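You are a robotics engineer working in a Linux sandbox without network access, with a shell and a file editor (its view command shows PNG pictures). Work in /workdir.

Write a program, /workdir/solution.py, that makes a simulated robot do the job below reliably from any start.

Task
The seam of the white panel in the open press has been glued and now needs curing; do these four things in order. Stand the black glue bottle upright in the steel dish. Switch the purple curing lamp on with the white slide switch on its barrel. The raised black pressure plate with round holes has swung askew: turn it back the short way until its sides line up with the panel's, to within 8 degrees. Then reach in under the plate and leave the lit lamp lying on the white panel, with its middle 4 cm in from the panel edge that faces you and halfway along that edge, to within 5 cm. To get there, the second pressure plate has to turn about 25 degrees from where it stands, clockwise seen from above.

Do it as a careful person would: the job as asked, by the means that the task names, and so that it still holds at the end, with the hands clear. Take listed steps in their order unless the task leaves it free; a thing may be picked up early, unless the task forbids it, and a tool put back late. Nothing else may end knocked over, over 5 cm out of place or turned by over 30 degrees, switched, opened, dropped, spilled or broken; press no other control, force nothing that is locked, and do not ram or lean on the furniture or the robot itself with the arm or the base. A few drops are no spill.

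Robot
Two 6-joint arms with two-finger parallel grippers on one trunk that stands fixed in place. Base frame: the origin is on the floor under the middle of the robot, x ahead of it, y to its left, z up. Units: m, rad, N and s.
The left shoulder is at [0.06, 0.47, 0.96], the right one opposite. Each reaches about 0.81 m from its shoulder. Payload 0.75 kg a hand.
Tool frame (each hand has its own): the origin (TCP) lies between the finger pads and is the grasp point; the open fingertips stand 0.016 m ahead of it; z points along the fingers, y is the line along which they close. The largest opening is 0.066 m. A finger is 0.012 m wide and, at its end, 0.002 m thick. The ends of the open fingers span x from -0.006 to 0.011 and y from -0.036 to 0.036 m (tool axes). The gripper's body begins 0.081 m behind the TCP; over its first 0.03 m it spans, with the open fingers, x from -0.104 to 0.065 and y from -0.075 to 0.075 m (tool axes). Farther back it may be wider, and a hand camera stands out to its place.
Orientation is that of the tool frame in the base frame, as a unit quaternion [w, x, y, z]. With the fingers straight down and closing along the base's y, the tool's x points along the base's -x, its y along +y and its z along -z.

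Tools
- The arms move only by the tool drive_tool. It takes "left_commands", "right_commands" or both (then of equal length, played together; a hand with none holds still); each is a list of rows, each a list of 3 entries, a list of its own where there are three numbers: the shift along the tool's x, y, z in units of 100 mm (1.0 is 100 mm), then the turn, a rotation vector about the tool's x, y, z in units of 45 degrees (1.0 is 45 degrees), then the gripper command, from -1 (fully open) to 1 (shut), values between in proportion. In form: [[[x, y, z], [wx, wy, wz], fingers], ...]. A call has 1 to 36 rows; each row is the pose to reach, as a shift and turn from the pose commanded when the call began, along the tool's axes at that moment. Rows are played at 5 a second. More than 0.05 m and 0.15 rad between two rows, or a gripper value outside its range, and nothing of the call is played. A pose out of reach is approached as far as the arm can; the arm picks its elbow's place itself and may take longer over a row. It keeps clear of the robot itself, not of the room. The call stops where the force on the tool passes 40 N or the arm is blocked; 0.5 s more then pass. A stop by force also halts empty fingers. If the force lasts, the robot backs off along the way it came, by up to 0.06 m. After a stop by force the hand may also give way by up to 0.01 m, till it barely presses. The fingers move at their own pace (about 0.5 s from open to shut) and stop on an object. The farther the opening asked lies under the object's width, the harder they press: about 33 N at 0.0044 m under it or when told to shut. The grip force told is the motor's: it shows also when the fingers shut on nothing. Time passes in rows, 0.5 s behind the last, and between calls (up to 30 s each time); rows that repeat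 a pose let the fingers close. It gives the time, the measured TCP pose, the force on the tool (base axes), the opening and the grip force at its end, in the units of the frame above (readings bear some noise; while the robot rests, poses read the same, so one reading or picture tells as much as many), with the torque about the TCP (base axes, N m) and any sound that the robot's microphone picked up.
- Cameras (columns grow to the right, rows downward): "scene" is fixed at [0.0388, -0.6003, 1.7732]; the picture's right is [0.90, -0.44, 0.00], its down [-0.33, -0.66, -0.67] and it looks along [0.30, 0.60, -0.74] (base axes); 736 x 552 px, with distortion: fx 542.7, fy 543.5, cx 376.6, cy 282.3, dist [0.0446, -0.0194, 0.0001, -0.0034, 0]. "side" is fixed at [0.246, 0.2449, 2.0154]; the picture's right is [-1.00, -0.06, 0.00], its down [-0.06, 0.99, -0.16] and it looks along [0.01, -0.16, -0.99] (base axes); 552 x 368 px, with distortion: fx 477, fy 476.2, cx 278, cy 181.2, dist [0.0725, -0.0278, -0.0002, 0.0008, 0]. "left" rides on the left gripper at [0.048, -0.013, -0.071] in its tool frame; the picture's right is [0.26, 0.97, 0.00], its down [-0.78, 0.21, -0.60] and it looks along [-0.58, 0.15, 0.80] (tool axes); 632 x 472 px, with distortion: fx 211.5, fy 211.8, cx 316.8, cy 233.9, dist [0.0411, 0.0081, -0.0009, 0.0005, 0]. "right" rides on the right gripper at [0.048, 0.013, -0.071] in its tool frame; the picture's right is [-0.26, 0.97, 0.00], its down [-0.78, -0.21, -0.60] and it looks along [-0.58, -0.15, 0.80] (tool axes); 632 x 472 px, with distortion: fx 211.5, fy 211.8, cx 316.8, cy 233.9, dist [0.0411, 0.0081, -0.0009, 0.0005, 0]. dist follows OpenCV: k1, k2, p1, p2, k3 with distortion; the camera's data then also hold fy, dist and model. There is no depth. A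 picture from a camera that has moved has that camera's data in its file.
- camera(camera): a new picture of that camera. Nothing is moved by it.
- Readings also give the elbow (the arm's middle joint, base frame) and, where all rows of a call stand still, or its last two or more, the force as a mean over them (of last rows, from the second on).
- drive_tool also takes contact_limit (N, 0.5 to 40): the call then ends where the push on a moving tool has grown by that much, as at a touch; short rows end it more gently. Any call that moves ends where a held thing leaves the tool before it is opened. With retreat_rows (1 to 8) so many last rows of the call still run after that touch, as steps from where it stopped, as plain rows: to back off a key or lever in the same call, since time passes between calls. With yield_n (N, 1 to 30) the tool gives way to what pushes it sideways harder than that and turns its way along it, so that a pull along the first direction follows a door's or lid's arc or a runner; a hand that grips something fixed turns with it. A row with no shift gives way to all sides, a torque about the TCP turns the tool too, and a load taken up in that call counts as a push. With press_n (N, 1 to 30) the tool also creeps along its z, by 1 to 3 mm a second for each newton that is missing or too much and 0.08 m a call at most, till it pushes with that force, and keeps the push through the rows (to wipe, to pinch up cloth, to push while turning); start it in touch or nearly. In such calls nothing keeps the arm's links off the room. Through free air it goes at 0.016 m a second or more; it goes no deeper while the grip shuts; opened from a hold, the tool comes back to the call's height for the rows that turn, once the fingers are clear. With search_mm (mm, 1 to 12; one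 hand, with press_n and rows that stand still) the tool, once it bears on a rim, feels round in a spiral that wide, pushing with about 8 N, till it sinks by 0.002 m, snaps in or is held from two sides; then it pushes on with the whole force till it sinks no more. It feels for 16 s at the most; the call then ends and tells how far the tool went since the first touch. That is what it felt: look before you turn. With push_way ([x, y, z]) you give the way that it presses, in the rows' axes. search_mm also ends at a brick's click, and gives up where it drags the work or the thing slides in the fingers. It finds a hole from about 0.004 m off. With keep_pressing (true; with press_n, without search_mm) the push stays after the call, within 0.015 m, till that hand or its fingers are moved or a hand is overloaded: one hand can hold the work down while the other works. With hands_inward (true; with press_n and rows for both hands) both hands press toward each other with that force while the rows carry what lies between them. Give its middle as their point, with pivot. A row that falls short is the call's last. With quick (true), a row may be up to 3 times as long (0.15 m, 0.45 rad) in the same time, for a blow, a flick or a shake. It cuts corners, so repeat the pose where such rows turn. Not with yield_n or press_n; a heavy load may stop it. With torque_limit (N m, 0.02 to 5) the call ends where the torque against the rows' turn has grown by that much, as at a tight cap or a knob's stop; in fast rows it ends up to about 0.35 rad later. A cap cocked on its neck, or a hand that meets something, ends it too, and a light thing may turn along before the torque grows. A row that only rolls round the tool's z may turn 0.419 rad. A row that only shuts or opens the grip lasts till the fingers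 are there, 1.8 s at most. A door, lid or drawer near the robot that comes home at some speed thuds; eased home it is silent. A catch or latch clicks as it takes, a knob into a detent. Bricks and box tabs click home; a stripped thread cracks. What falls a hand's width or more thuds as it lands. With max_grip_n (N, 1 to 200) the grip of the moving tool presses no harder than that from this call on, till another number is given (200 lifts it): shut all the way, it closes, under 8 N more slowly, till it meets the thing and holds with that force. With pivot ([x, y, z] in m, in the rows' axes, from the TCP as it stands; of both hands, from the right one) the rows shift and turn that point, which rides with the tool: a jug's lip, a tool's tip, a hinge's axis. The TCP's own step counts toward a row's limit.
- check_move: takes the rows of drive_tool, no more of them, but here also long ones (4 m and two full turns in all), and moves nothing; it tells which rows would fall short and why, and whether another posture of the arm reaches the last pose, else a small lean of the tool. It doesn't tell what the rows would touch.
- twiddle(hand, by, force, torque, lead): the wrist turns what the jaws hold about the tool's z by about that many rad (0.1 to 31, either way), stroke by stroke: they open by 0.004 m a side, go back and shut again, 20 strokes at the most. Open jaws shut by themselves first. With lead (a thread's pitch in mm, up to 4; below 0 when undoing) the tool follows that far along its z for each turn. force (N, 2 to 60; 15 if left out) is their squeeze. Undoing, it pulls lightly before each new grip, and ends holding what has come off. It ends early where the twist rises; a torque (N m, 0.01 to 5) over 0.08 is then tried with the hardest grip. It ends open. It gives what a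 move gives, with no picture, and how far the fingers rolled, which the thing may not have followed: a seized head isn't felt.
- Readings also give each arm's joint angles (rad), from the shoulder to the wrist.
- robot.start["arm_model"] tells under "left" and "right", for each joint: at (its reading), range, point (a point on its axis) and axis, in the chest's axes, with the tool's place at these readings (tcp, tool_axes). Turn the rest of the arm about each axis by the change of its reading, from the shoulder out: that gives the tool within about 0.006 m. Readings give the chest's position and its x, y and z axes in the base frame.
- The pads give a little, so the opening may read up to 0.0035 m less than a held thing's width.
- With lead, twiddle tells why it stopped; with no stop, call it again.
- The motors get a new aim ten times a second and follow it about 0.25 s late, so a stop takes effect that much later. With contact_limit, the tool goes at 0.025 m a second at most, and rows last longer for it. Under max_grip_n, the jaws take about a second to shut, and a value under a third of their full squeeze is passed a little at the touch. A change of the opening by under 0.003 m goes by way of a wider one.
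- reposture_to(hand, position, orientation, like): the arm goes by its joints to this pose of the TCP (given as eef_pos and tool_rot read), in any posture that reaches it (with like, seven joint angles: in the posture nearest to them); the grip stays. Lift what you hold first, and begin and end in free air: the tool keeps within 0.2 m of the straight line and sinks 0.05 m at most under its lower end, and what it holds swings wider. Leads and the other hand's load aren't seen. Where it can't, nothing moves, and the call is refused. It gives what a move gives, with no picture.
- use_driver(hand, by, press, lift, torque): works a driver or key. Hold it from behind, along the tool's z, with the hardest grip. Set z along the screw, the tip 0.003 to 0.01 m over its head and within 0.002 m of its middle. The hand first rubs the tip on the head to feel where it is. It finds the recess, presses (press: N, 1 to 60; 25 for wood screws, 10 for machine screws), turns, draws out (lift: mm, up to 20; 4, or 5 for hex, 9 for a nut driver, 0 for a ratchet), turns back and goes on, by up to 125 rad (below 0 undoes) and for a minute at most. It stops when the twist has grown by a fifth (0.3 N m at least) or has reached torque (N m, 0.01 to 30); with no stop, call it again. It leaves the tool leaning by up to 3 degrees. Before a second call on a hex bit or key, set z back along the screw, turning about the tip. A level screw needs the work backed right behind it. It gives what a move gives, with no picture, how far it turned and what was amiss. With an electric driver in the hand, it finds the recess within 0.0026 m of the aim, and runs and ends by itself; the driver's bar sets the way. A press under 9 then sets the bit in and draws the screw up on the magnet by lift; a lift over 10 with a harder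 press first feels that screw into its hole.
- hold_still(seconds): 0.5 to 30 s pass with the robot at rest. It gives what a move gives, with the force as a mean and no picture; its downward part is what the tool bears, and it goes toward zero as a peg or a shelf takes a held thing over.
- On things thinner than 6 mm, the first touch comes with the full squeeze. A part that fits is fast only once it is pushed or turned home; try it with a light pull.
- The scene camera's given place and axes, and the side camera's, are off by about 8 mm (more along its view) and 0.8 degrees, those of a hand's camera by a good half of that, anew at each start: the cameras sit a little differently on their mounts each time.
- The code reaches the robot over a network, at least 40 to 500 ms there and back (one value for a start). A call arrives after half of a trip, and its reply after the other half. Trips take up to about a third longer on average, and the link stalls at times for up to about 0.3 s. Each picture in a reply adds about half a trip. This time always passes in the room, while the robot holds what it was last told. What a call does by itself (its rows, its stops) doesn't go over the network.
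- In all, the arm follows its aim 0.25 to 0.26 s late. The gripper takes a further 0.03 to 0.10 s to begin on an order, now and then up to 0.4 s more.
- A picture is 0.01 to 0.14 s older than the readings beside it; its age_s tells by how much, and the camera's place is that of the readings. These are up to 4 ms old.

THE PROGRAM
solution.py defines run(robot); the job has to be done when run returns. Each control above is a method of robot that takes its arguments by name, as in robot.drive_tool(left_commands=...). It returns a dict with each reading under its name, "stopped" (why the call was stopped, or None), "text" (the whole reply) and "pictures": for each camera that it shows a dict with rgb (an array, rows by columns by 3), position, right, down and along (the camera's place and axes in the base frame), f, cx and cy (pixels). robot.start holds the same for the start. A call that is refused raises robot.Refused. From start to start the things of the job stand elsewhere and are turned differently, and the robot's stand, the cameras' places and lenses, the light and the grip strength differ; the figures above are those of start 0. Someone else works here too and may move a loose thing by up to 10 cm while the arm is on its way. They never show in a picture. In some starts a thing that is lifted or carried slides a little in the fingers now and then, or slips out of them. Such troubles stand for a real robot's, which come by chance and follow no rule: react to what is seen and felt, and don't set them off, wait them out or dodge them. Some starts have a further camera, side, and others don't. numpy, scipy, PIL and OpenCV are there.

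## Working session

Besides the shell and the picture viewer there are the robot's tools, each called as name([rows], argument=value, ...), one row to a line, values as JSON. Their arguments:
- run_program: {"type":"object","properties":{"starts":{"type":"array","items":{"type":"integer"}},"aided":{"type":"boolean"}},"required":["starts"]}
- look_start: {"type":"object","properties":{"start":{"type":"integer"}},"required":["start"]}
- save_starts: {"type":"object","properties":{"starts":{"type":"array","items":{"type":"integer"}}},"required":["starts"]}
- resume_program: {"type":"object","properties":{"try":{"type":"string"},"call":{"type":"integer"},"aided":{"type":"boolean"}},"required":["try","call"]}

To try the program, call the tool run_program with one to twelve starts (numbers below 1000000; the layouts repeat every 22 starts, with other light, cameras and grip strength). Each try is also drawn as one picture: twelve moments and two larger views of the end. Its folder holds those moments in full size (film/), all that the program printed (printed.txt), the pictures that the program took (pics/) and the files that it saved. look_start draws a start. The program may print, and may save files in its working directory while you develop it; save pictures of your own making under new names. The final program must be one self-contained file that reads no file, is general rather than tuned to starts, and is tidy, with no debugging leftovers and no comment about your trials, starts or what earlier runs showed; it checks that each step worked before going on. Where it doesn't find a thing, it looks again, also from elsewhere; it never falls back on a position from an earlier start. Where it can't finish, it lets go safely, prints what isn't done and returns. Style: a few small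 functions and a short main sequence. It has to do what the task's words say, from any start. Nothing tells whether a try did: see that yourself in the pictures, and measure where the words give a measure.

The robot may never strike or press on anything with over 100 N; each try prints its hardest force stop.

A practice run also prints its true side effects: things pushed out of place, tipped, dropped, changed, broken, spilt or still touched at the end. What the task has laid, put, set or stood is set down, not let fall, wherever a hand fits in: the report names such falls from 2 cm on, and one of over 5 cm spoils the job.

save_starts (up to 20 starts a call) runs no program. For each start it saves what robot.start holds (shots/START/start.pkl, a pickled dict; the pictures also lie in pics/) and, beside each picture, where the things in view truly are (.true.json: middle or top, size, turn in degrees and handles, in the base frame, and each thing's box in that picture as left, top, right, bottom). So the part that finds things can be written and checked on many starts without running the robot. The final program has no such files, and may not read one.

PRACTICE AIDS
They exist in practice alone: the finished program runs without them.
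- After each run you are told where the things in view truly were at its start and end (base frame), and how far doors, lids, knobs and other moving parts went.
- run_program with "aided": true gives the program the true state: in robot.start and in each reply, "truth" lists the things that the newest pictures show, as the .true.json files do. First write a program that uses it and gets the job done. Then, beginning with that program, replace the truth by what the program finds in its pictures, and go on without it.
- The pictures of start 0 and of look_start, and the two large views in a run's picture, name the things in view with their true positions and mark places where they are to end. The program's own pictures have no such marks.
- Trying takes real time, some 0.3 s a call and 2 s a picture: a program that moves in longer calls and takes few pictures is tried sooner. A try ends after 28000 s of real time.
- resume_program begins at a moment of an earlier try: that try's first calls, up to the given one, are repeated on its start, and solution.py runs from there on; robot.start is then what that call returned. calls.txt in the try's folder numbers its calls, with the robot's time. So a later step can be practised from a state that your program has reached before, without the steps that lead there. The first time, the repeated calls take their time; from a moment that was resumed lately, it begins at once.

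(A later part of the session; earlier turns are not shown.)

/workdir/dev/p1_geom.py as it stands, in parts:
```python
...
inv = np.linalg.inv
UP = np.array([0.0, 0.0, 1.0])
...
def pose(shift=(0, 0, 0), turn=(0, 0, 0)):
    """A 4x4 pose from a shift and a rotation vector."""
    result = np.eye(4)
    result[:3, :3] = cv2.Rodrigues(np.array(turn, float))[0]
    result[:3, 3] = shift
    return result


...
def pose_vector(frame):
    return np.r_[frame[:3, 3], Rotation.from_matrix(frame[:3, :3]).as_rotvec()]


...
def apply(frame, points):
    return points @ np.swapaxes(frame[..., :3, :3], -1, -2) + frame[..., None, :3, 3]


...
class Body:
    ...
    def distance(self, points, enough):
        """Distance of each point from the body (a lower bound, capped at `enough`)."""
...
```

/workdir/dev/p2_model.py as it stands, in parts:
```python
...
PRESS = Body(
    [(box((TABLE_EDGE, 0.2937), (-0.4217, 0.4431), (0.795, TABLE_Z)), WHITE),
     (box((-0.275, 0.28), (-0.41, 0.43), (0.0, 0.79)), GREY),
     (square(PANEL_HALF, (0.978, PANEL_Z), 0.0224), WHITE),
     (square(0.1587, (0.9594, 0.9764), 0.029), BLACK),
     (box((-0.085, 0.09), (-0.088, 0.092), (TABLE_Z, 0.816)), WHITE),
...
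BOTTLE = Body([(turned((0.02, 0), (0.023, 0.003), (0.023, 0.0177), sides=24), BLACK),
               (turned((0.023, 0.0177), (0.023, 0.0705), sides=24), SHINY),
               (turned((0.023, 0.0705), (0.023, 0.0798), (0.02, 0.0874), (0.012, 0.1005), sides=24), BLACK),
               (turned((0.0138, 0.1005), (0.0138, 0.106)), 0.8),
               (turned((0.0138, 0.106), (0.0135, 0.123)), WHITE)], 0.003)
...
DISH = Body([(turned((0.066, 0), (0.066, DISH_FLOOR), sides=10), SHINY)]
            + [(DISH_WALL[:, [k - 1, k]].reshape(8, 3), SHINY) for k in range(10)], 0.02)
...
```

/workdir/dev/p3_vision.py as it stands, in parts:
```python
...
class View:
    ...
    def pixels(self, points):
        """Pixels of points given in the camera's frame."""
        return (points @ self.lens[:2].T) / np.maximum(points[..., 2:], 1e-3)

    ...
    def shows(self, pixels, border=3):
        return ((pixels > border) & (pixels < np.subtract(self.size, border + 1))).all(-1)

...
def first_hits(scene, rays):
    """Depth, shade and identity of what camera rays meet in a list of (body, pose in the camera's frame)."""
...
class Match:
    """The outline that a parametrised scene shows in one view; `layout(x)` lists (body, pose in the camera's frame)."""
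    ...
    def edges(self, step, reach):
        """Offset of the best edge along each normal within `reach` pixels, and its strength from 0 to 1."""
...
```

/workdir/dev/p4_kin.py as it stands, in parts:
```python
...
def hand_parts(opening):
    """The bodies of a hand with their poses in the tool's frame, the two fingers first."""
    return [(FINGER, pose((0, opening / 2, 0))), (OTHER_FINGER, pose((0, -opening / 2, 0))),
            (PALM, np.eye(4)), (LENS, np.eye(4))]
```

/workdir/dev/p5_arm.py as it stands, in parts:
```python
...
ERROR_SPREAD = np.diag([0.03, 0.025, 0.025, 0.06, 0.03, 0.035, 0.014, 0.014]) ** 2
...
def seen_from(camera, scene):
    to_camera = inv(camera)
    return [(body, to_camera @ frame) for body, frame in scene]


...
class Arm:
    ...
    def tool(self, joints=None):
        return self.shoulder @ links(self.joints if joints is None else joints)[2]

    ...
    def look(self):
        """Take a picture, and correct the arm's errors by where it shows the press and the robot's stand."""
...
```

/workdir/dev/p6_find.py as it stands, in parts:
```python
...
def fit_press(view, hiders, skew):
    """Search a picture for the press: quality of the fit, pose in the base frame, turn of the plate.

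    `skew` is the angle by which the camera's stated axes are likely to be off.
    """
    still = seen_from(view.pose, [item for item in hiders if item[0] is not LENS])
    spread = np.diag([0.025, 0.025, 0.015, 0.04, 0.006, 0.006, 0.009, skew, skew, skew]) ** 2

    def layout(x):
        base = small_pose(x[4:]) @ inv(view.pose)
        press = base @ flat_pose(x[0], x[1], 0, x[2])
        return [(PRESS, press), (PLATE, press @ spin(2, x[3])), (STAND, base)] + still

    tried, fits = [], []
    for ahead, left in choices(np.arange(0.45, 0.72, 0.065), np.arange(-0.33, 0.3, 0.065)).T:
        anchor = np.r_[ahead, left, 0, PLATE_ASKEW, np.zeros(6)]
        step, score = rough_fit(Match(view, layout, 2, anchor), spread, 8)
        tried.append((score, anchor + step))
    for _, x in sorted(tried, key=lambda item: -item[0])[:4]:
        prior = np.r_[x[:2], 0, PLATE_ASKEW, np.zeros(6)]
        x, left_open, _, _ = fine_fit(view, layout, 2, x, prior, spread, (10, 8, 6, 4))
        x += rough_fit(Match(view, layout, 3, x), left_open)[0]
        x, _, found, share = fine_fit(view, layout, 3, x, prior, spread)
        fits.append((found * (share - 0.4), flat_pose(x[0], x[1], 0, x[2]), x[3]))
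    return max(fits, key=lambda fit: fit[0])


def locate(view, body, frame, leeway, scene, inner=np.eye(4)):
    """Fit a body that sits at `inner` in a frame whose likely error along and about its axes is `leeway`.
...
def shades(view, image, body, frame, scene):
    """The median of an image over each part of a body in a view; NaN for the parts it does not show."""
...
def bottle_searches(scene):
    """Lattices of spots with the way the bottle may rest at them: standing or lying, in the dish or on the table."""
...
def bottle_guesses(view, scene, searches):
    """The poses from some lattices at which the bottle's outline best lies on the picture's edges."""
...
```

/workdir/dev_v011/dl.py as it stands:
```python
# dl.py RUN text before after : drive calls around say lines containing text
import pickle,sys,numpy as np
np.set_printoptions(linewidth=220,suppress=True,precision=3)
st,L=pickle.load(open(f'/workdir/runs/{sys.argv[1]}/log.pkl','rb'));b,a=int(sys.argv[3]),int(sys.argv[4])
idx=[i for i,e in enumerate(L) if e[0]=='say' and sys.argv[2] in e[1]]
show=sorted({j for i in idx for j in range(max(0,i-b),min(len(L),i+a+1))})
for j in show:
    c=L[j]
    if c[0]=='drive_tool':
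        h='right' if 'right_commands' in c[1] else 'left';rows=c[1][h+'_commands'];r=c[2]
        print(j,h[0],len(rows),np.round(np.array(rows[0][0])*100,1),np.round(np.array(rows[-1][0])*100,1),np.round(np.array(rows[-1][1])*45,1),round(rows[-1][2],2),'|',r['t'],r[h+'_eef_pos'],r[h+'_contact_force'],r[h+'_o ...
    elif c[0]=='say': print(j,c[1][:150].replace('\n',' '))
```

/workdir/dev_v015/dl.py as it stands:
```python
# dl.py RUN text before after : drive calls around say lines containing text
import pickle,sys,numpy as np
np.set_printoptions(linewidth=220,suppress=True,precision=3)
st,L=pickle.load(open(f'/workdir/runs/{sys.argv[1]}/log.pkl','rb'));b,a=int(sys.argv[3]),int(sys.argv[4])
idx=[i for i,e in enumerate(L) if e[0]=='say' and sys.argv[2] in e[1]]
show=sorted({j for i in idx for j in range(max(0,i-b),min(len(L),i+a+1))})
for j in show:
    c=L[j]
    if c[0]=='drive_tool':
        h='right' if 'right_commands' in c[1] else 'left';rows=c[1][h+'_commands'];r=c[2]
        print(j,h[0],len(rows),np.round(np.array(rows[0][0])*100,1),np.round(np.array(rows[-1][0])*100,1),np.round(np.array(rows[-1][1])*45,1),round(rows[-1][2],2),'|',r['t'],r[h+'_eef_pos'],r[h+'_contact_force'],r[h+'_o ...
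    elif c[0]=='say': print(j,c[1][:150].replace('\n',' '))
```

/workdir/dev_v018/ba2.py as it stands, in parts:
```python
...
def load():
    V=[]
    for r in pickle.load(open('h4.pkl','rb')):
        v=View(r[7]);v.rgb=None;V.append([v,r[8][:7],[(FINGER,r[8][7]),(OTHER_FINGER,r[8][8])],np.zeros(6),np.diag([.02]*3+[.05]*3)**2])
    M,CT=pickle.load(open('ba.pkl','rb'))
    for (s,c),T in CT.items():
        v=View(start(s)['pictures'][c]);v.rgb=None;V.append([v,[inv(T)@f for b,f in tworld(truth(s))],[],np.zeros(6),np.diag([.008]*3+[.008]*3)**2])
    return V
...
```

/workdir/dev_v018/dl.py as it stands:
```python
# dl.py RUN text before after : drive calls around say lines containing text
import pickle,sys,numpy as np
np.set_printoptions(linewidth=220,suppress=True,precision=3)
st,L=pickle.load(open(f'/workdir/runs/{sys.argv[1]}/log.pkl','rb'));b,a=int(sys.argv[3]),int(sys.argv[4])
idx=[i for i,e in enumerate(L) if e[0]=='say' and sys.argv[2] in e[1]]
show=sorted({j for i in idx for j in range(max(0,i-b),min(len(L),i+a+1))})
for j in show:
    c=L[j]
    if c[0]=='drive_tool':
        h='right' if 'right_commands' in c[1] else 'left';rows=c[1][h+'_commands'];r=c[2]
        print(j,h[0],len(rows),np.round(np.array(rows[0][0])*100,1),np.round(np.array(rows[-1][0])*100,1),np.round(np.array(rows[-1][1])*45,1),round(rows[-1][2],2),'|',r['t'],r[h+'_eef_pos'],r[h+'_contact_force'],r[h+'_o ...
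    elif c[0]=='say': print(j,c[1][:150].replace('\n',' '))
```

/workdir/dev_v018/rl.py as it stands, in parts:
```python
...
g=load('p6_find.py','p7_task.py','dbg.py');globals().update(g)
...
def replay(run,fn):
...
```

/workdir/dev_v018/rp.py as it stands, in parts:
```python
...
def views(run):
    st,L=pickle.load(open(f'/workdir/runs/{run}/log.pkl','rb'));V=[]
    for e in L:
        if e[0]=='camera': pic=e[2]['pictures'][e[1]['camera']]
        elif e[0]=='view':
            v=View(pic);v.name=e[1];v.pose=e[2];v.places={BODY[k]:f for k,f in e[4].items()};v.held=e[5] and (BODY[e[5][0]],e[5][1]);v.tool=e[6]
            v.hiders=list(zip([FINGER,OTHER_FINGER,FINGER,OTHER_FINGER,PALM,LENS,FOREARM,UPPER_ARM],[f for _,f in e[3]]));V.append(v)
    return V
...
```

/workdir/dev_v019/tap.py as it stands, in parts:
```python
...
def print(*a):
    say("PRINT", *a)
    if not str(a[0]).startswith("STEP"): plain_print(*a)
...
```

View /workdir/m0.png

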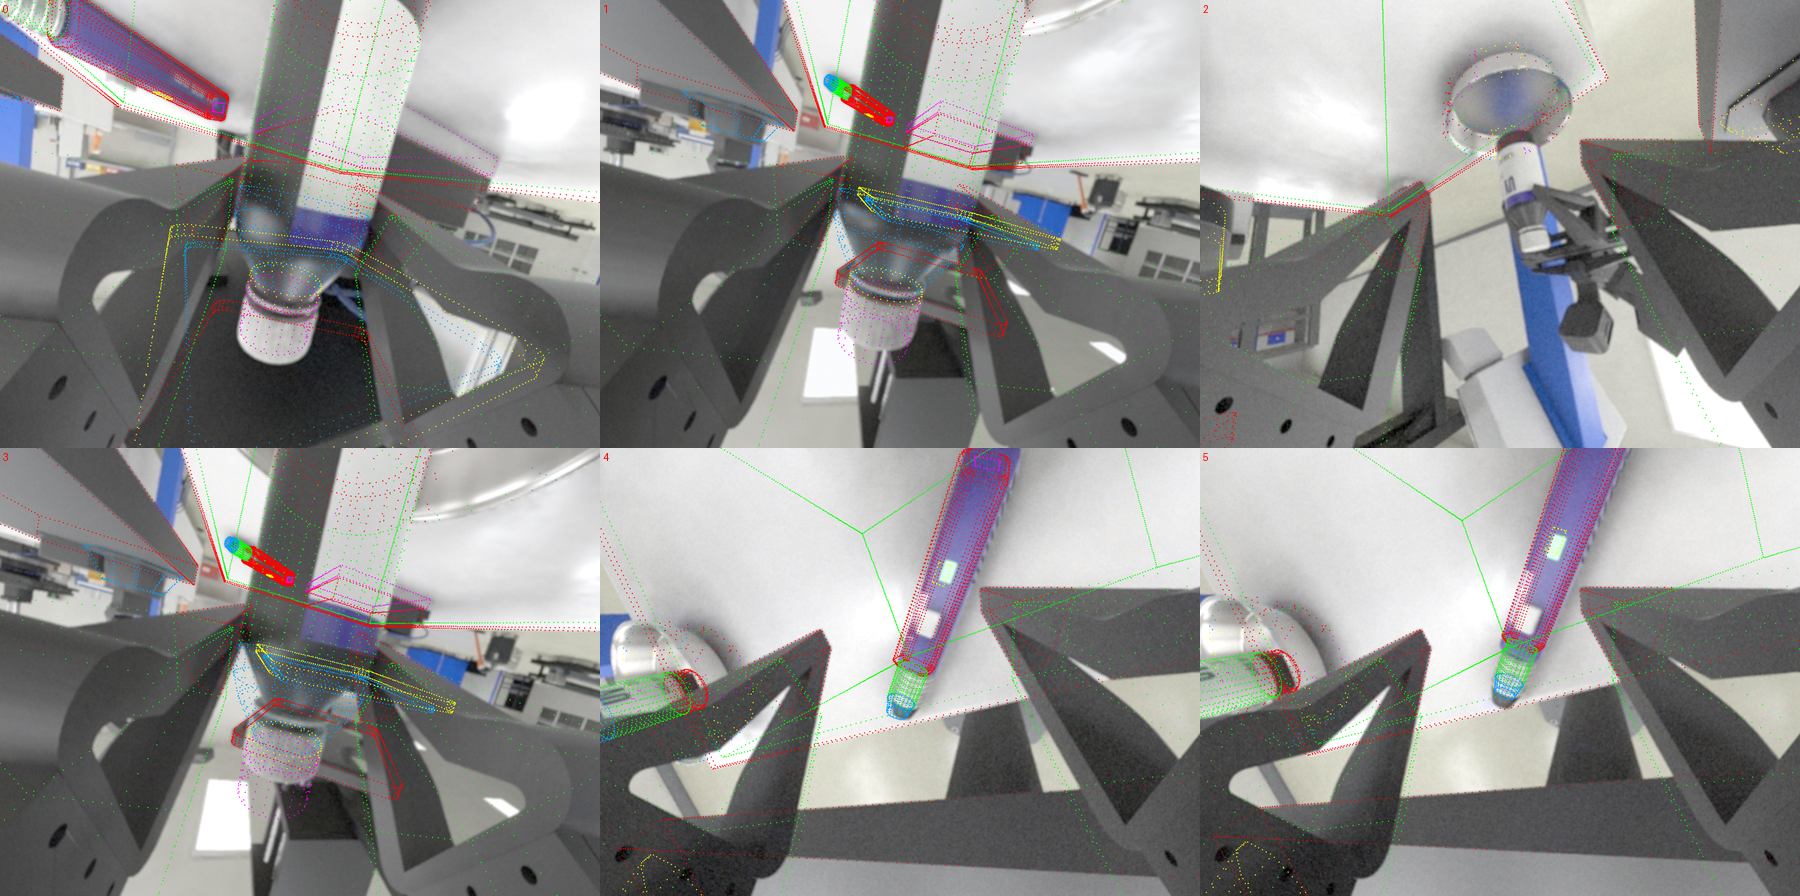

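```bash
cd /workdir/dev && cat rl.py; ls ../runs | tr '\n' ' '; for d in ../runs/01[0158]_* ../runs/020*; do echo "$(basename $d) $(grep '^look' $d/say.txt | head -2 | sed 's/.* d //' | tr '\n' '|')"; done | column -c 200
```

```text
# replay the hand looks of logged runs through the current code
from mock import *
import pickle,types
g=load('p6_find.py','p7_task.py','dbg.py');globals().update(g)
BODY=dict(press=PRESS,stand=STAND,plate=PLATE,lamp=LAMP,bottle=BOTTLE,dish=DISH)
RUNS=['009_start0','009_start19']+[f'010_start{k}' for k in range(1,7)]
def replay(run,fn):
    st,L=pickle.load(open(f'/workdir/runs/{run}/log.pkl','rb'))
    rb=types.SimpleNamespace(start=st);first=[e for e in L if e[0]=='view'][0]
    places=Places({PRESS:np.eye(4),STAND:np.eye(4)});arms={n:Arm(rb,n,places) for n in('left','right')}
    arms['left'].other,arms['right'].other=arms['right'],arms['left'];places[STAND]=first[4]['stand'];i=0
    for e in L:
        if e[0]=='drive_tool':
            a=arms['left' if 'left_commands' in e[1] else 'right'];q=a.reading;t=a.tool();a.read(e[2])
            a.spread=a.spread+.02*min(max(np.linalg.norm((a.tool()-t)[:3,3]),.3*abs(a.reading-q).max()),1)*DRIFT_SPREAD
        elif e[0]=='camera': rb.camera=lambda camera,r=e[2]:r
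        elif e[0]=='view':
            a=arms[e[1]];places.clear();places.update({BODY[k]:f for k,f in e[4].items()})
            a.held=e[5] and (BODY[e[5][0]],inv(e[6])@e[5][1]);fn(i,a,e);i+=1
def stats(run):
    R=[]
    def fn(i,a,e):
        got=[];g['debug']=lambda k,*x:got.append(x) if k=='look' else 0
        v=a.look();_,_,before,found,share=got[-1];d=pose_vector(inv(before)@a.tool());o=pose_vector(inv(e[6])@a.tool())
        R.append((i,found,share,np.linalg.norm(d[:3])*1e3,np.linalg.norm(d[3:])*57,np.linalg.norm(o[:3])*1e3))
    replay(run,fn);return np.array(R)
if __name__=='__main__':
    A=[]
    for run in sys.argv[1:] or RUNS:
        R=stats(run);A.append(R)
        print(run,' '.join(f'{r[0]:.0f}:{r[1]:.0f}/{r[2]*100:.0f}/{r[3]:.0f}/{r[5]:.0f}' for r in R if r[2]<.6 or r[3]==0 or r[5]>5 or (r[3]>6 and r[1]<150)),flush=True)
    A=np.vstack(A);print(len(A),'share pct',np.percentile(A[:,2],[5,25,50,75]).round(2),'rejected',(A[:,3]==0).sum(),'median d',np.median(A[A[:,3]>0,3]).round(2))
003_start0 004_start0 004_start2 004_start9 005_start2 006_start2 007_start0 008_start0 008_start19 009_start0 009_start19 010_start1 010_start2 010_start3 010_start4 010_start5 010_start6 011_start10 011_start11 011_start12 011_start7 011_start8 011_start9 012_start0 012_start10 012_start2 012_start5 013_start0 013_start10 013_start5 014_start0 014_start10 014_start3 014_start5 015_start13 015_start14 015_start15 015_start16 015_start17 015_start18 015_start20 015_start21 016_start15 016_start4 016_start8 017_start0 017_start10 017_start7 018_start22 018_start23 018_start24 018_start25 018_start26 018_start28 018_start30 018_start33 018_start38 018_start39 019_start0 019_start15 019_start4 019_start9 020_start27 020_start29 020_start31 020_start32 020_start34 020_start35 020_start36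 020_start37 020_start42 020_start46 bash: column: command not found
```

```bash
cd /workdir/dev && export OMP_NUM_THREADS=1 OPENBLAS_NUM_THREADS=1 && sed -i 's/places=Places({PRESS:np.eye(4),STAND:np.eye(4)})/places=Places()/' rl.py && cat > t28.py <<'E'
# first looks: how far is the first calibration from the one a few looks later (at the same posture)
from rl import *
import glob,os
class Stop(Exception): pass
def first(run):
    F={};N={'left':0,'right':0};out=[]
    def fn(i,a,e):
        got=[];g['debug']=lambda k,*x:got.append(x) if k=='look' else 0
        if N[a.name]>=6:
            if min(N.values())>=6: raise Stop
            return
        a.look();N[a.name]+=1
        if a.name not in F and a.calibrated: F[a.name]=[a.reading.copy(),a.tool(),got[-1][3:],a.errors.copy()]
        if a.name in F: F[a.name][4:]=[a.tool(F[a.name][0]+a.errors[:6]),a.errors.copy()]
    try: replay(run,fn)
    except Stop: pass
    for n,f in sorted(F.items()):
        d=pose_vector(inv(f[1])@f[4]);out.append(f"{n[0]} {f[2][0]:.0f}/{f[2][1]:.2f} off {np.linalg.norm(d[:3])*1e3:.0f}mm {np.linalg.norm(d[3:])*57:.1f} chi {f[3]@inv(ERROR_SPREAD)@f[3]:.0f}")
    print(run,' | '.join(out),flush=True)
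runs=[os.path.basename(d) for p in('01[0158]_*','020_*') for d in sorted(glob.glob('/workdir/runs/'+p))]
for r in runs[int(sys.argv[1])::2]: first(r)
E
(python t28.py 0 > s1.txt 2>&1 & python t28.py 1 > s2.txt 2>&1; wait); sort s1.txt s2.txt
```

```text
010_start1 l 189/0.76 off 8mm 1.7 chi 13 | r 211/0.76 off 2mm 0.8 chi 0
010_start2 l 240/0.82 off 4mm 0.4 chi 1 | r 250/0.85 off 2mm 0.2 chi 2
010_start3 l 273/0.75 off 3mm 0.4 chi 4 | r 229/0.79 off 4mm 1.8 chi 8
010_start4 l 245/0.72 off 1mm 0.1 chi 2 | r 197/0.80 off 1mm 1.0 chi 1
010_start5 l 269/0.75 off 5mm 0.8 chi 1 | r 251/0.89 off 4mm 0.3 chi 3
010_start6 l 186/0.65 off 2mm 0.4 chi 1 | r 208/0.75 off 2mm 0.9 chi 6
011_start10 l 210/0.72 off 4mm 1.0 chi 1 | r 210/0.67 off 6mm 2.2 chi 2
011_start11 l 239/0.84 off 7mm 1.5 chi 3 | r 278/0.95 off 5mm 0.5 chi 2
011_start12 l 244/0.73 off 10mm 1.1 chi 1 | r 304/0.91 off 4mm 0.4 chi 4
011_start7 l 265/0.82 off 3mm 0.2 chi 1 | r 261/0.91 off 4mm 0.3 chi 0
011_start8 l 167/0.60 off 3mm 0.3 chi 1 | r 256/0.84 off 9mm 1.3 chi 1
011_start9 l 100/0.64 off 4mm 1.5 chi 0 | r 296/0.87 off 2mm 0.6 chi 1
015_start13 l 206/0.70 off 7mm 0.6 chi 2 | r 353/0.87 off 7mm 1.3 chi 6
015_start14 l 231/0.75 off 2mm 0.5 chi 3 | r 282/0.89 off 2mm 0.5 chi 2
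015_start15 l 198/0.68 off 3mm 0.4 chi 2 | r 211/0.90 off 3mm 0.3 chi 3
015_start16 l 217/0.68 off 3mm 0.5 chi 3 | r 275/0.86 off 2mm 0.9 chi 8
015_start17 l 211/0.77 off 1mm 0.2 chi 2 | r 269/0.84 off 5mm 0.5 chi 6
015_start18 l 221/0.74 off 4mm 0.7 chi 2 | r 192/0.81 off 2mm 0.4 chi 6
015_start20 l 226/0.72 off 5mm 0.6 chi 1 | r 215/0.80 off 4mm 1.0 chi 1
015_start21 l 281/0.74 off 2mm 0.6 chi 4 | r 201/0.73 off 4mm 0.8 chi 1
018_start22 l 252/0.74 off 8mm 1.3 chi 1 | r 169/0.79 off 3mm 0.7 chi 6
018_start23 l 198/0.73 off 4mm 1.1 chi 14 | r 253/0.91 off 1mm 0.3 chi 0
018_start24 l 230/0.69 off 6mm 1.9 chi 1 | r 252/0.84 off 4mm 0.5 chi 3
018_start25 l 283/0.79 off 3mm 1.0 chi 4 | r 231/0.87 off 4mm 1.0 chi 8
018_start26 l 252/0.76 off 3mm 0.8 chi 1 | r 219/0.88 off 2mm 0.3 chi 3
018_start28 l 213/0.66 off 2mm 0.4 chi 1 | r 234/0.87 off 2mm 0.1 chi 5
018_start30 l 183/0.64 off 5mm 1.5 chi 2 | r 256/0.84 off 9mm 1.0 chi 1
018_start33 l 236/0.84 off 3mm 0.3 chi 2 | r 271/0.92 off 1mm 0.3 chi 2
018_start38 l 221/0.69 off 5mm 0.7 chi 3 | r 244/0.81 off 2mm 0.5 chi 9
018_start39 l 178/0.64 off 3mm 0.6 chi 1 | r 269/0.84 off 4mm 0.4 chi 6
020_start27 l 264/0.74 off 5mm 0.5 chi 1 | r 273/0.92 off 2mm 1.9 chi 2
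020_start29 l 262/0.79 off 3mm 0.4 chi 1 | r 276/0.95 off 1mm 0.3 chi 0
020_start31 l 143/0.70 off 0mm 0.0 chi 9 | r 291/0.86 off 2mm 0.3 chi 1
020_start32 l 214/0.73 off 2mm 0.6 chi 1 | r 213/0.69 off 3mm 0.6 chi 1
020_start34 l 238/0.71 off 7mm 0.8 chi 1 | r 299/0.91 off 6mm 0.8 chi 4
020_start35 l 174/0.63 off 10mm 2.1 chi 2 | r 339/0.87 off 3mm 0.9 chi 5
020_start36 l 237/0.81 off 4mm 0.8 chi 2 | r 262/0.83 off 3mm 0.7 chi 3
020_start37 l 219/0.80 off 2mm 0.3 chi 1 | r 213/0.85 off 3mm 0.3 chi 3
020_start42 l 249/0.72 off 7mm 0.3 chi 2 | r 220/0.83 off 1mm 0.3 chi 2
020_start46 l 213/0.73 off 10mm 0.8 chi 2 | r 252/0.82 off 5mm 0.6 chi 3
```

```bash
cd /workdir/dev && export OMP_NUM_THREADS=1 OPENBLAS_NUM_THREADS=1 && grep "seen dish\|^down\|^grip\|^look\|^hand\|^plan" ../runs/020_start42/say.txt | head -32 | cut -c1-110; echo; grep -B14 -A3 "Setback" ../runs/020_start27/say.txt | cut -c1-120; cat data.py | head -30
```

```text
look 0 l [-0.234  0.462  1.147] [-36.  83.  -4.] d 3.4 3.5 219 0.64
  seen dish [-0.044  0.284  0.8  ] 0.0 1.0
look 1 r [-0.233 -0.248  1.149] [ 17.  81. -10.] d 7.8 2.4 219 0.83
look 2 l [-0.125  0.354  1.036] [-39.  65.   1.] d 5.4 0.5 129 0.57
  seen dish [-0.044  0.286  0.8  ] 0.0 1.0
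plan left 12 [-0.078  0.139  0.862] [ -90.   32. -180.] to [-0.044  0.286  0.814] 36
look 3 l [-0.119  0.229  0.951] [ -94.   46. -129.] d 7.3 1.2 64 0.68
  seen dish [-0.05   0.282  0.8  ] 0.0 1.0
look 4 l [-0.078  0.19   0.893] [ -89.   32. -180.] d 0.0 0.0 50 0.38
grip 0.0452
look 5 l [-0.098  0.125  0.866] [ -93.   32. -180.] d 0.0 0.0 26 0.63
hand [20.4, 22.1] [0.8, -0.5, 10.6, -0.8, -1.2, -1.3]
look 6 l [-0.102  0.195  0.923] [-79.  30. 176.] d 4.1 0.6 44 0.6
hand [66.6, 71.5] [0.4, -0.3, 8.2, 0.1, -8.5, -0.1]
look 7 l [-0.054  0.289  0.933] [ -54.   23. -179.] d 0.7 0.5 105 0.59
hand [64.5, 50.5] [-0.1, -0.1, 0.4, 0.2, 0.2, 0.1]
  seen dish [-0.062  0.278  0.8  ] 0.0 1.0
look 8 r [-0.25   0.204  0.921] [ 19.  20. 179.] d 5.6 0.7 104 0.68
  seen dish [-0.066  0.274  0.8  ] 0.0 1.0
down [ 0.8 -1.3  2.3] 14
look 9 l [-0.065  0.283  0.88 ] [-54.  23. 180.] d 0.5 0.2 89 0.79
hand [40.8, 38.3] [0.1, 0.1, -0.4, 0.1, 0.1, -0.2]
look 10 l [-0.106  0.346  0.975] [-61.  51.   0.] d 2.9 0.6 180 0.69
  seen dish [-0.062  0.276  0.8  ] 0.0 1.0
look 11 r [-0.265 -0.073  1.012] [59. 65. -1.] d 1.4 0.2 169 0.89
  seen dish [-0.064  0.276  0.8  ] 0.0 1.0
plan right 30 [-0.224  0.022  0.847] [-16.  60. 180.] to [-0.214  0.026  0.799] -121
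look 12 r [-0.246 -0.009  0.917] [  -6.   68. -139.] d 0.6 0.2 138 0.74
look 13 r [-0.226  0.022  0.882] [-16.  60. 180.] d 1.5 0.2 49 0.66
down [ 0.6  1.6 -2.9] 19
look 14 r [-0.232  0.008  0.868] [-18.  60. 178.] d 0.4 0.1 47 0.75
plan right 30 [-0.165  0.095  1.11 ] [ 0. 10.  0.] to [0. 0. 0.] 0

look 25 r [-0.235 -0.124  0.911] [-44.  59. -20.] d 2.0 1.0 105 0.7
    lamp [158, 61]
  seen lamp [-0.226 -0.208  0.805] -81.8 1.0
    dish 0.32 [-0.05, -0.25] 0.32
    bottle 1 []
    plate 0 0.7
roll 0 0 0.99
look 26 r [-0.235 -0.12   0.848] [-81.  44.   0.] d 2.3 0.5 74 0.74
    lamp []
    lamp [21, 11, 0, -5, -6, -6, -22, -31]
    lamp []
    dish 0.28 [-0.06, -0.18] 0.2
    bottle 1 []
    plate 0 0.7
PRINT Setback: the thing is not in front of the hand.
look 27 r [-0.281 -0.116  0.951] [-60.  50.  -1.] d 2.2 0.5 102 0.88
    lamp []
    lamp [105, 105, 103, 101, 36, 31, 26, 14]
from tcam import *
def start(s): return pickle.load(open(f'/workdir/shots/{s}/start.pkl','rb'))
def named(things):
    o={}
    for t in things:
        for k,n in dict(bottle='glue bottle',dish='dish',lamp='curing lamp',plate='pressure plate',panel='cover panel',switch='lamp switch',lid='lid').items():
            if t['name'].endswith(n): o[k]=t
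    return o
def truth(s): return named(json.load(open(f'/workdir/shots/{s}/pics/000_scene.true.json'))['things'])
def press(s): return np.r_[truth(s)['panel']['centre'][:2],0]
def ortho(p,T,X):
    u=proj(p,T,X).astype(np.float32)
    im=cv2.remap(p['rgb'],u[...,0],u[...,1],cv2.INTER_LINEAR).astype(np.float32)
    h,w=p['rgb'].shape[:2]
    im[(u[...,0]<0)|(u[...,1]<0)|(u[...,0]>w-1)|(u[...,1]>h-1)]=np.nan
    return im
def grid(im,xs,ys,step,lab=True):
    im=np.ascontiguousarray(im)
    for v in np.arange(-2,2,step):
        i=np.argmin(abs(xs-v))
        if 0<i<len(xs)-1:
            im[i,::3]=(255,0,0); cv2.putText(im,'%.2f'%v,(2,i-2),0,0.4,(255,255,0))
        j=np.argmin(abs(ys-v))
        if 0<j<len(ys)-1:
            im[::3,j]=(255,0,0); cv2.putText(im,'%.2f'%v,(j+2,12),0,0.4,(255,255,0))
    return im
```

```bash
cd /workdir/dev && export OMP_NUM_THREADS=1 OPENBLAS_NUM_THREADS=1 && python rp.py 020_start42 2 3 4 5 6 7; grep "seen bottle\|^look" ../runs/020_start42/say.txt | head -12; python dl.py 020_start42 "look 5 " 22 14 | grep -v "^[0-9]*     " | cut -c1-200
```

```text
look 0 l [-0.234  0.462  1.147] [-36.  83.  -4.] d 3.4 3.5 219 0.64
look 1 r [-0.233 -0.248  1.149] [ 17.  81. -10.] d 7.8 2.4 219 0.83
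look 2 l [-0.125  0.354  1.036] [-39.  65.   1.] d 5.4 0.5 129 0.57
  seen bottle [-0.078  0.139  0.802] 0.0 1.0
look 3 l [-0.119  0.229  0.951] [ -94.   46. -129.] d 7.3 1.2 64 0.68
  seen bottle [-0.08   0.136  0.805] 0.0 1.0
look 4 l [-0.078  0.19   0.893] [ -89.   32. -180.] d 0.0 0.0 50 0.38
  seen bottle [-0.078  0.138  0.807] 0.0 1.0
look 5 l [-0.098  0.125  0.866] [ -93.   32. -180.] d 0.0 0.0 26 0.63
look 6 l [-0.102  0.195  0.923] [-79.  30. 176.] d 4.1 0.6 44 0.6
look 7 l [-0.054  0.289  0.933] [ -54.   23. -179.] d 0.7 0.5 105 0.59
look 8 r [-0.25   0.204  0.921] [ 19.  20. 179.] d 5.6 0.7 104 0.68
57 look 4 l [-0.078  0.19   0.893] [ -89.   32. -180.] d 0.0 0.0 50 0.38
59   seen lamp [-0.213  0.022  0.8  ] -121.0 1.0
62   seen bottle [-0.078  0.138  0.807] 0.0 1.0
64 roll 0 0 0.21
65 l 3 [2.5 1.8 9.8] [ 6.7  2.4 30.3] [-0.7  0.1  0.1] -1.0 | 50.7 [0.4208, 0.0541, 0.8781] [-10.1, 7.3, 3.7] 0.0659 [0.602 0.565 1.705 1.395 0.782 1.143] None
66 settle 1 2.0 [ 3. 11.  7.  3.  4.  4.]
67 l 3 [ 0.5  0.5 10.1] [ 1.5  1.6 30.3] [-0.2  0.   0.3] -1.0 | 52.0 [0.4253, 0.0347, 0.8633] [-13.2, 19.1, 6.0] 0.0655 [0.634 0.63  1.639 1.41  0.75  1.162] None
68 l 1 [3.  6.6 6. ] [3.  6.6 6. ] [-0.6  0.2  1.4] -1.0 | 52.9 [0.4267, 0.0341, 0.8628] [-7.5, 20.8, 7.2] 0.0647 [0.634 0.634 1.639 1.421 0.747 1.15 ] None
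69 l 1 [9.  7.  2.5] [9.  7.  2.5] [-0.6  0.4  1.3] -1.0 | 53.9 [0.4268, 0.0339, 0.8624] [-5.9, 24.1, 1.5] 0.0651 [0.635 0.634 1.637 1.419 0.745 1.148] None
70 l 2 [2.8 5.2 1. ] [ 5.7 10.3  2.4] [-1.2  0.3  0.6] -1.0 | 55.1 [0.4268, 0.0335, 0.8626] [3.4, 22.9, 0.4] 0.0654 [0.635 0.635 1.639 1.424 0.745 1.15 ] None
71 l 1 [6.4 6.4 3.7] [6.4 6.4 3.7] [-0.8  0.1  1.5] -1.0 | 56.0 [0.4267, 0.0336, 0.8625] [6.0, 27.5, -1.0] 0.0657 [0.635 0.634 1.639 1.422 0.745 1.15 ] None
72 settle 4 9.8 [ 3. 11.  7.  3.  4.  6.]
73 l 4 [-0. -0.  0.] [-0. -0.  0.] [ 0.  0. -0.] 1.0 | 57.8 [0.4007, 0.0145, 0.8628] [-1.7, 14.5, -0.7] 0.0452 [0.689 0.634 1.637 1.414 0.754 1.129] None
74 grip 0.0452
75 l 2 [ 2.8 -0.6 -1.3] [ 8.3 -1.1 -4.5] [ 0.1  0.1 -0.5] 1.0 | 58.9 [0.4, 0.0152, 0.8624] [-0.7, 15.3, -4.7] 0.0452 [0.689 0.634 1.635 1.4   0.757 1.147] None
78 look 5 l [-0.098  0.125  0.866] [ -93.   32. -180.] d 0.0 0.0 26 0.63
79 hand [20.4, 22.1] [0.8, -0.5, 10.6, -0.8, -1.2, -1.3]
81   seen lamp [-0.212  0.025  0.802] -121.0 1.0
84 roll 0 -9 0.15
85 route 0.029 4
86 l 15 [-4.9  1.8 -1.3] [ -5.4  -0.5 -99.6] [ 14.    2.  -13.8] 1.0 | 64.2 [0.3949, 0.0867, 0.9174] [11.6, -8.2, -7.4] 0.044 [0.62  0.323 1.988 1.606 0.628 1.143] None
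89 look 6 l [-0.102  0.195  0.923] [-79.  30. 176.] d 4.1 0.6 44 0.6
90 hand [66.6, 71.5] [0.4, -0.3, 8.2, 0.1, -8.5, -0.1]
92   seen lamp [-0.215  0.019  0.802] -121.1 1.0
```

View /workdir/m0.png

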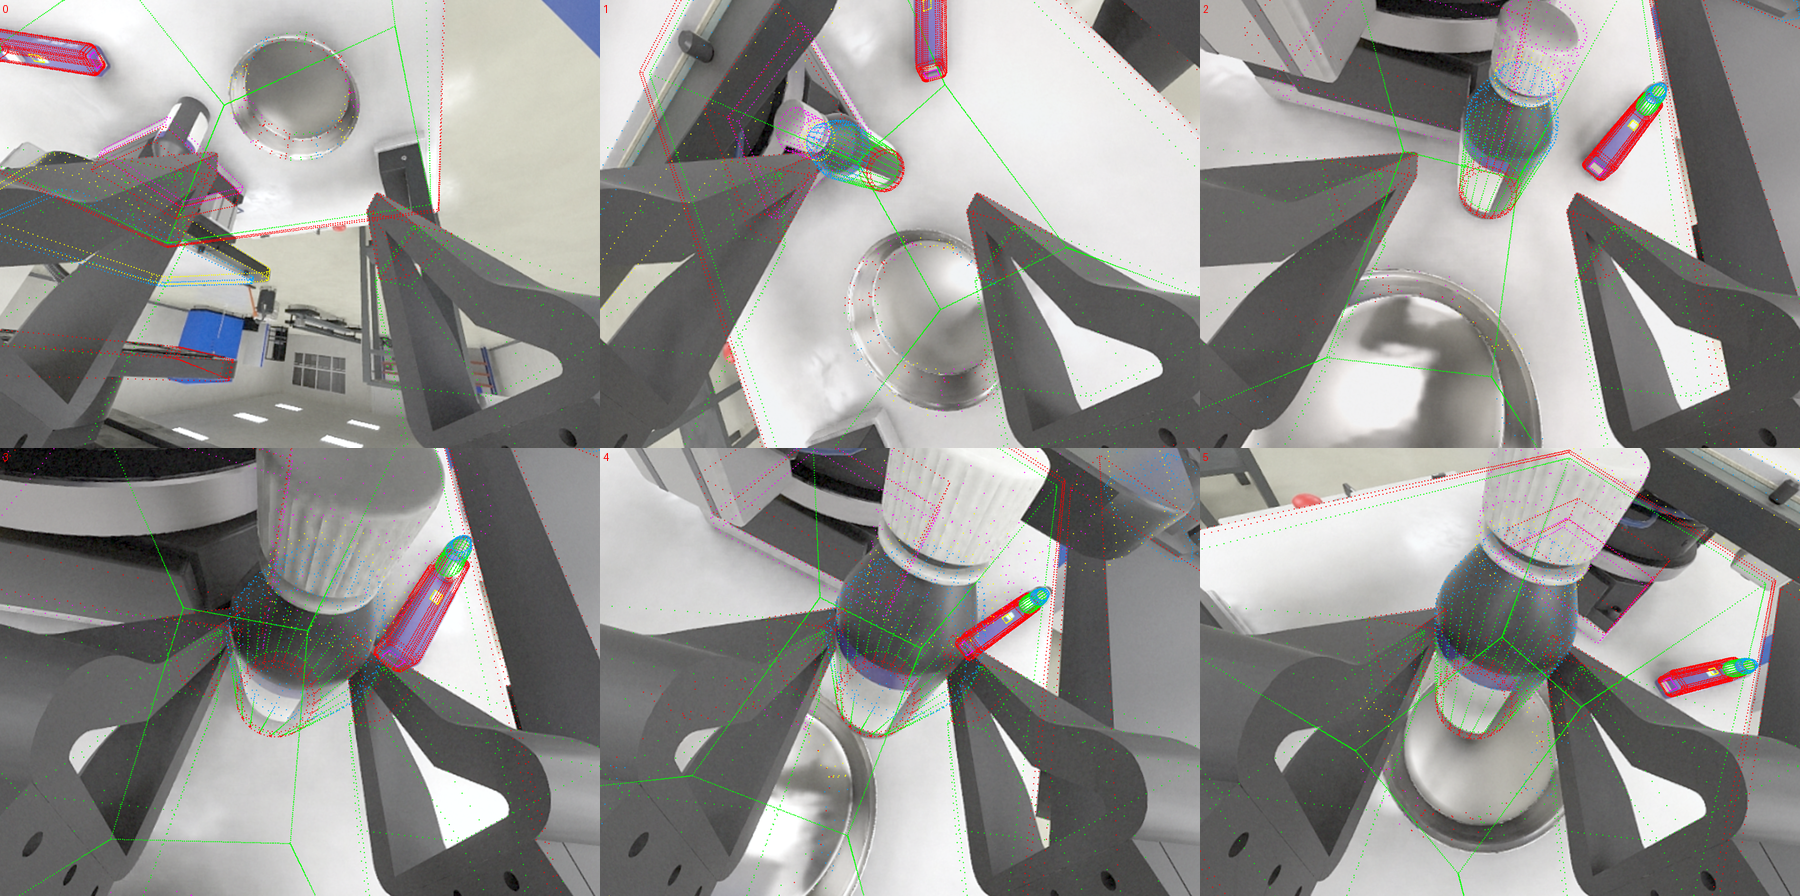

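```bash
cd /workdir/dev && export OMP_NUM_THREADS=1 OPENBLAS_NUM_THREADS=1 && cat > t29.py <<'E'
from rl import *
class Stop(Exception): pass
Q=np.array([0.635,0.634,1.639,1.422,0.745,1.15])*[-1,1,1,-1,1,-1]
def fn(i,a,e):
    g['debug']=lambda *x:0
    a.look()
    if a.name=='left' and i>=3:
        T=a.tool(Q+a.errors[:6]);print(i,'tool',T[:3,3].round(3),a.errors.round(3))
        if i==3: fn.dish=a.places[DISH]
        for n,(b,f) in zip(('f1','f2','palm','lens'),hand_parts(.066)):
            P=apply(T@f,b.skin);D=[((pl[:,:3]@P.T+pl[:,3:]).max(0).min(),k) for k,pl in enumerate(PRESS.planes)]
            print('   ',n,[(round(d*1e3),k) for d,k in sorted(D)[:2]],'dish',round(DISH.distance(apply(inv(fn.dish),P),.05).min()*1e3))
    if i>=7: raise Stop
try: replay('020_start42',fn)
except Stop: pass
E
python t29.py
```

```text
3 tool [-0.071  0.143  0.867] [ 0.015 -0.007  0.011 -0.038  0.004  0.045 -0.     0.002]
    f1 [(34, 5), (39, 3)] dish 28
    f2 [(4, 21), (26, 25)] dish 27
    palm [(26, 0), (33, 25)] dish 9
    lens [(4, 3), (8, 25)] dish 50
4 tool [-0.071  0.142  0.868] [ 0.014 -0.004  0.003 -0.039  0.011  0.047 -0.001  0.003]
    f1 [(33, 5), (37, 3)] dish 29
    f2 [(3, 21), (24, 25)] dish 28
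    palm [(26, 0), (33, 25)] dish 10
    lens [(3, 3), (8, 25)] dish 50
5 tool [-0.071  0.143  0.868] [ 0.014 -0.004  0.002 -0.037  0.011  0.048 -0.001  0.003]
    f1 [(33, 5), (38, 3)] dish 29
    f2 [(3, 21), (24, 25)] dish 28
    palm [(26, 0), (33, 25)] dish 10
    lens [(3, 3), (8, 25)] dish 50
6 tool [-0.072  0.142  0.869] [ 0.013 -0.004  0.002 -0.036  0.011  0.047 -0.001  0.003]
    f1 [(33, 5), (37, 3)] dish 29
    f2 [(2, 21), (24, 25)] dish 28
    palm [(27, 0), (32, 25)] dish 10
    lens [(2, 3), (9, 25)] dish 50
7 tool [-0.073  0.141  0.866] [ 0.01   0.004 -0.001 -0.045  0.009  0.041 -0.001  0.004]
    f1 [(32, 5), (37, 3)] dish 30
    f2 [(6, 21), (27, 25)] dish 26
    palm [(24, 0), (32, 25)] dish 7
    lens [(5, 3), (9, 25)] dish 50
```

```bash
cd /workdir/dev && export OMP_NUM_THREADS=1 OPENBLAS_NUM_THREADS=1 && cat > t30.py <<'E'
# bottle evidence: (required found, required total, optional found, optional total) for true and false fits
from rp import *
import glob,os
g2=load('p6_find.py','p7_task.py','dbg.py')
ff=g['fine_fit'];last=[None]
def fine(view,layout,used,x,prior,spread,reaches=(6,4,3)):
    r=ff(view,layout,used,x,prior,spread,reaches)
    m=Match(view,layout,used,r[0])
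    if len(m.pixels):
        o,s=m.edges(np.zeros(len(x)),3);f=s*(abs(o)<m.tolerance);k=m.contrast==0
        last[0]=(f[~k].sum(),(~k).sum(),f[k].sum(),k.sum())
    else: last[0]=(0,0,0,0)
    return r
g['fine_fit']=fine
def test(v,scene,guess):
    centre,leeway=pose(apply(guess,.06*UP)[0]),(.007,.007,.003,.02,.02,.02)
    if guess[2,2]<.97: leeway=(.007,.007,.004,.06,.06,.09)
    fr,ev=locate(v,BOTTLE,centre,leeway,scene,inv(centre)@guess)
    foot,_,sh,_,cap=shades(v,v.grey,BOTTLE,fr,scene)
    return fr,last[0],(foot,sh,cap)
runs=[os.path.basename(d) for p in('01[158]_*','020_*') for d in sorted(glob.glob('/workdir/runs/'+p)) if 'start31' not in d]
P=[];N=[];rng=np.random.default_rng(0)
for run in runs[int(sys.argv[1])::2]:
    V=views(run)
    for i,v in enumerate(V):
        if BOTTLE not in v.places or v.held: continue
        B=v.places[BOTTLE];scene=[it for it in v.places.items() if it[0] is not BOTTLE]+v.hiders
        p=apply(inv(v.pose)@B,.06*UP)
        if np.linalg.norm(p)<.3 and v.shows(v.pixels(p),20)[0] and first_hits(seen_from(v.pose,scene),p)[0][0]>.9:
            fr,c,s=test(v,scene,B);P.append((run,i,np.linalg.norm(p),np.linalg.norm((fr-B)[:3,3]),*c,*s))
        if rng.random()<.22:
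            for k,se in enumerate(bottle_searches(scene)):
                for gs in bottle_guesses(v,scene,se):
                    fr,c,s=test(v,scene,gs);N.append((run,i,k,np.linalg.norm(apply(fr,.06*UP)-apply(B,.06*UP)),*c,*s))
pickle.dump((P,N),open(f'bev{sys.argv[1]}.pkl','wb'))
E
time (timeout 560 python t30.py 0 > s1.txt 2>&1 & timeout 560 python t30.py 1 > s2.txt 2>&1; wait); cat s1.txt s2.txt; ls -la bev*
```

```text
-rw-r--r-- 1 agent agent 126970 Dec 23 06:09 bev0.pkl
-rw-r--r-- 1 agent agent 122055 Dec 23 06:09 bev1.pkl
real	5m20.813s
user	10m14.753s
sys	0m4.151s
```

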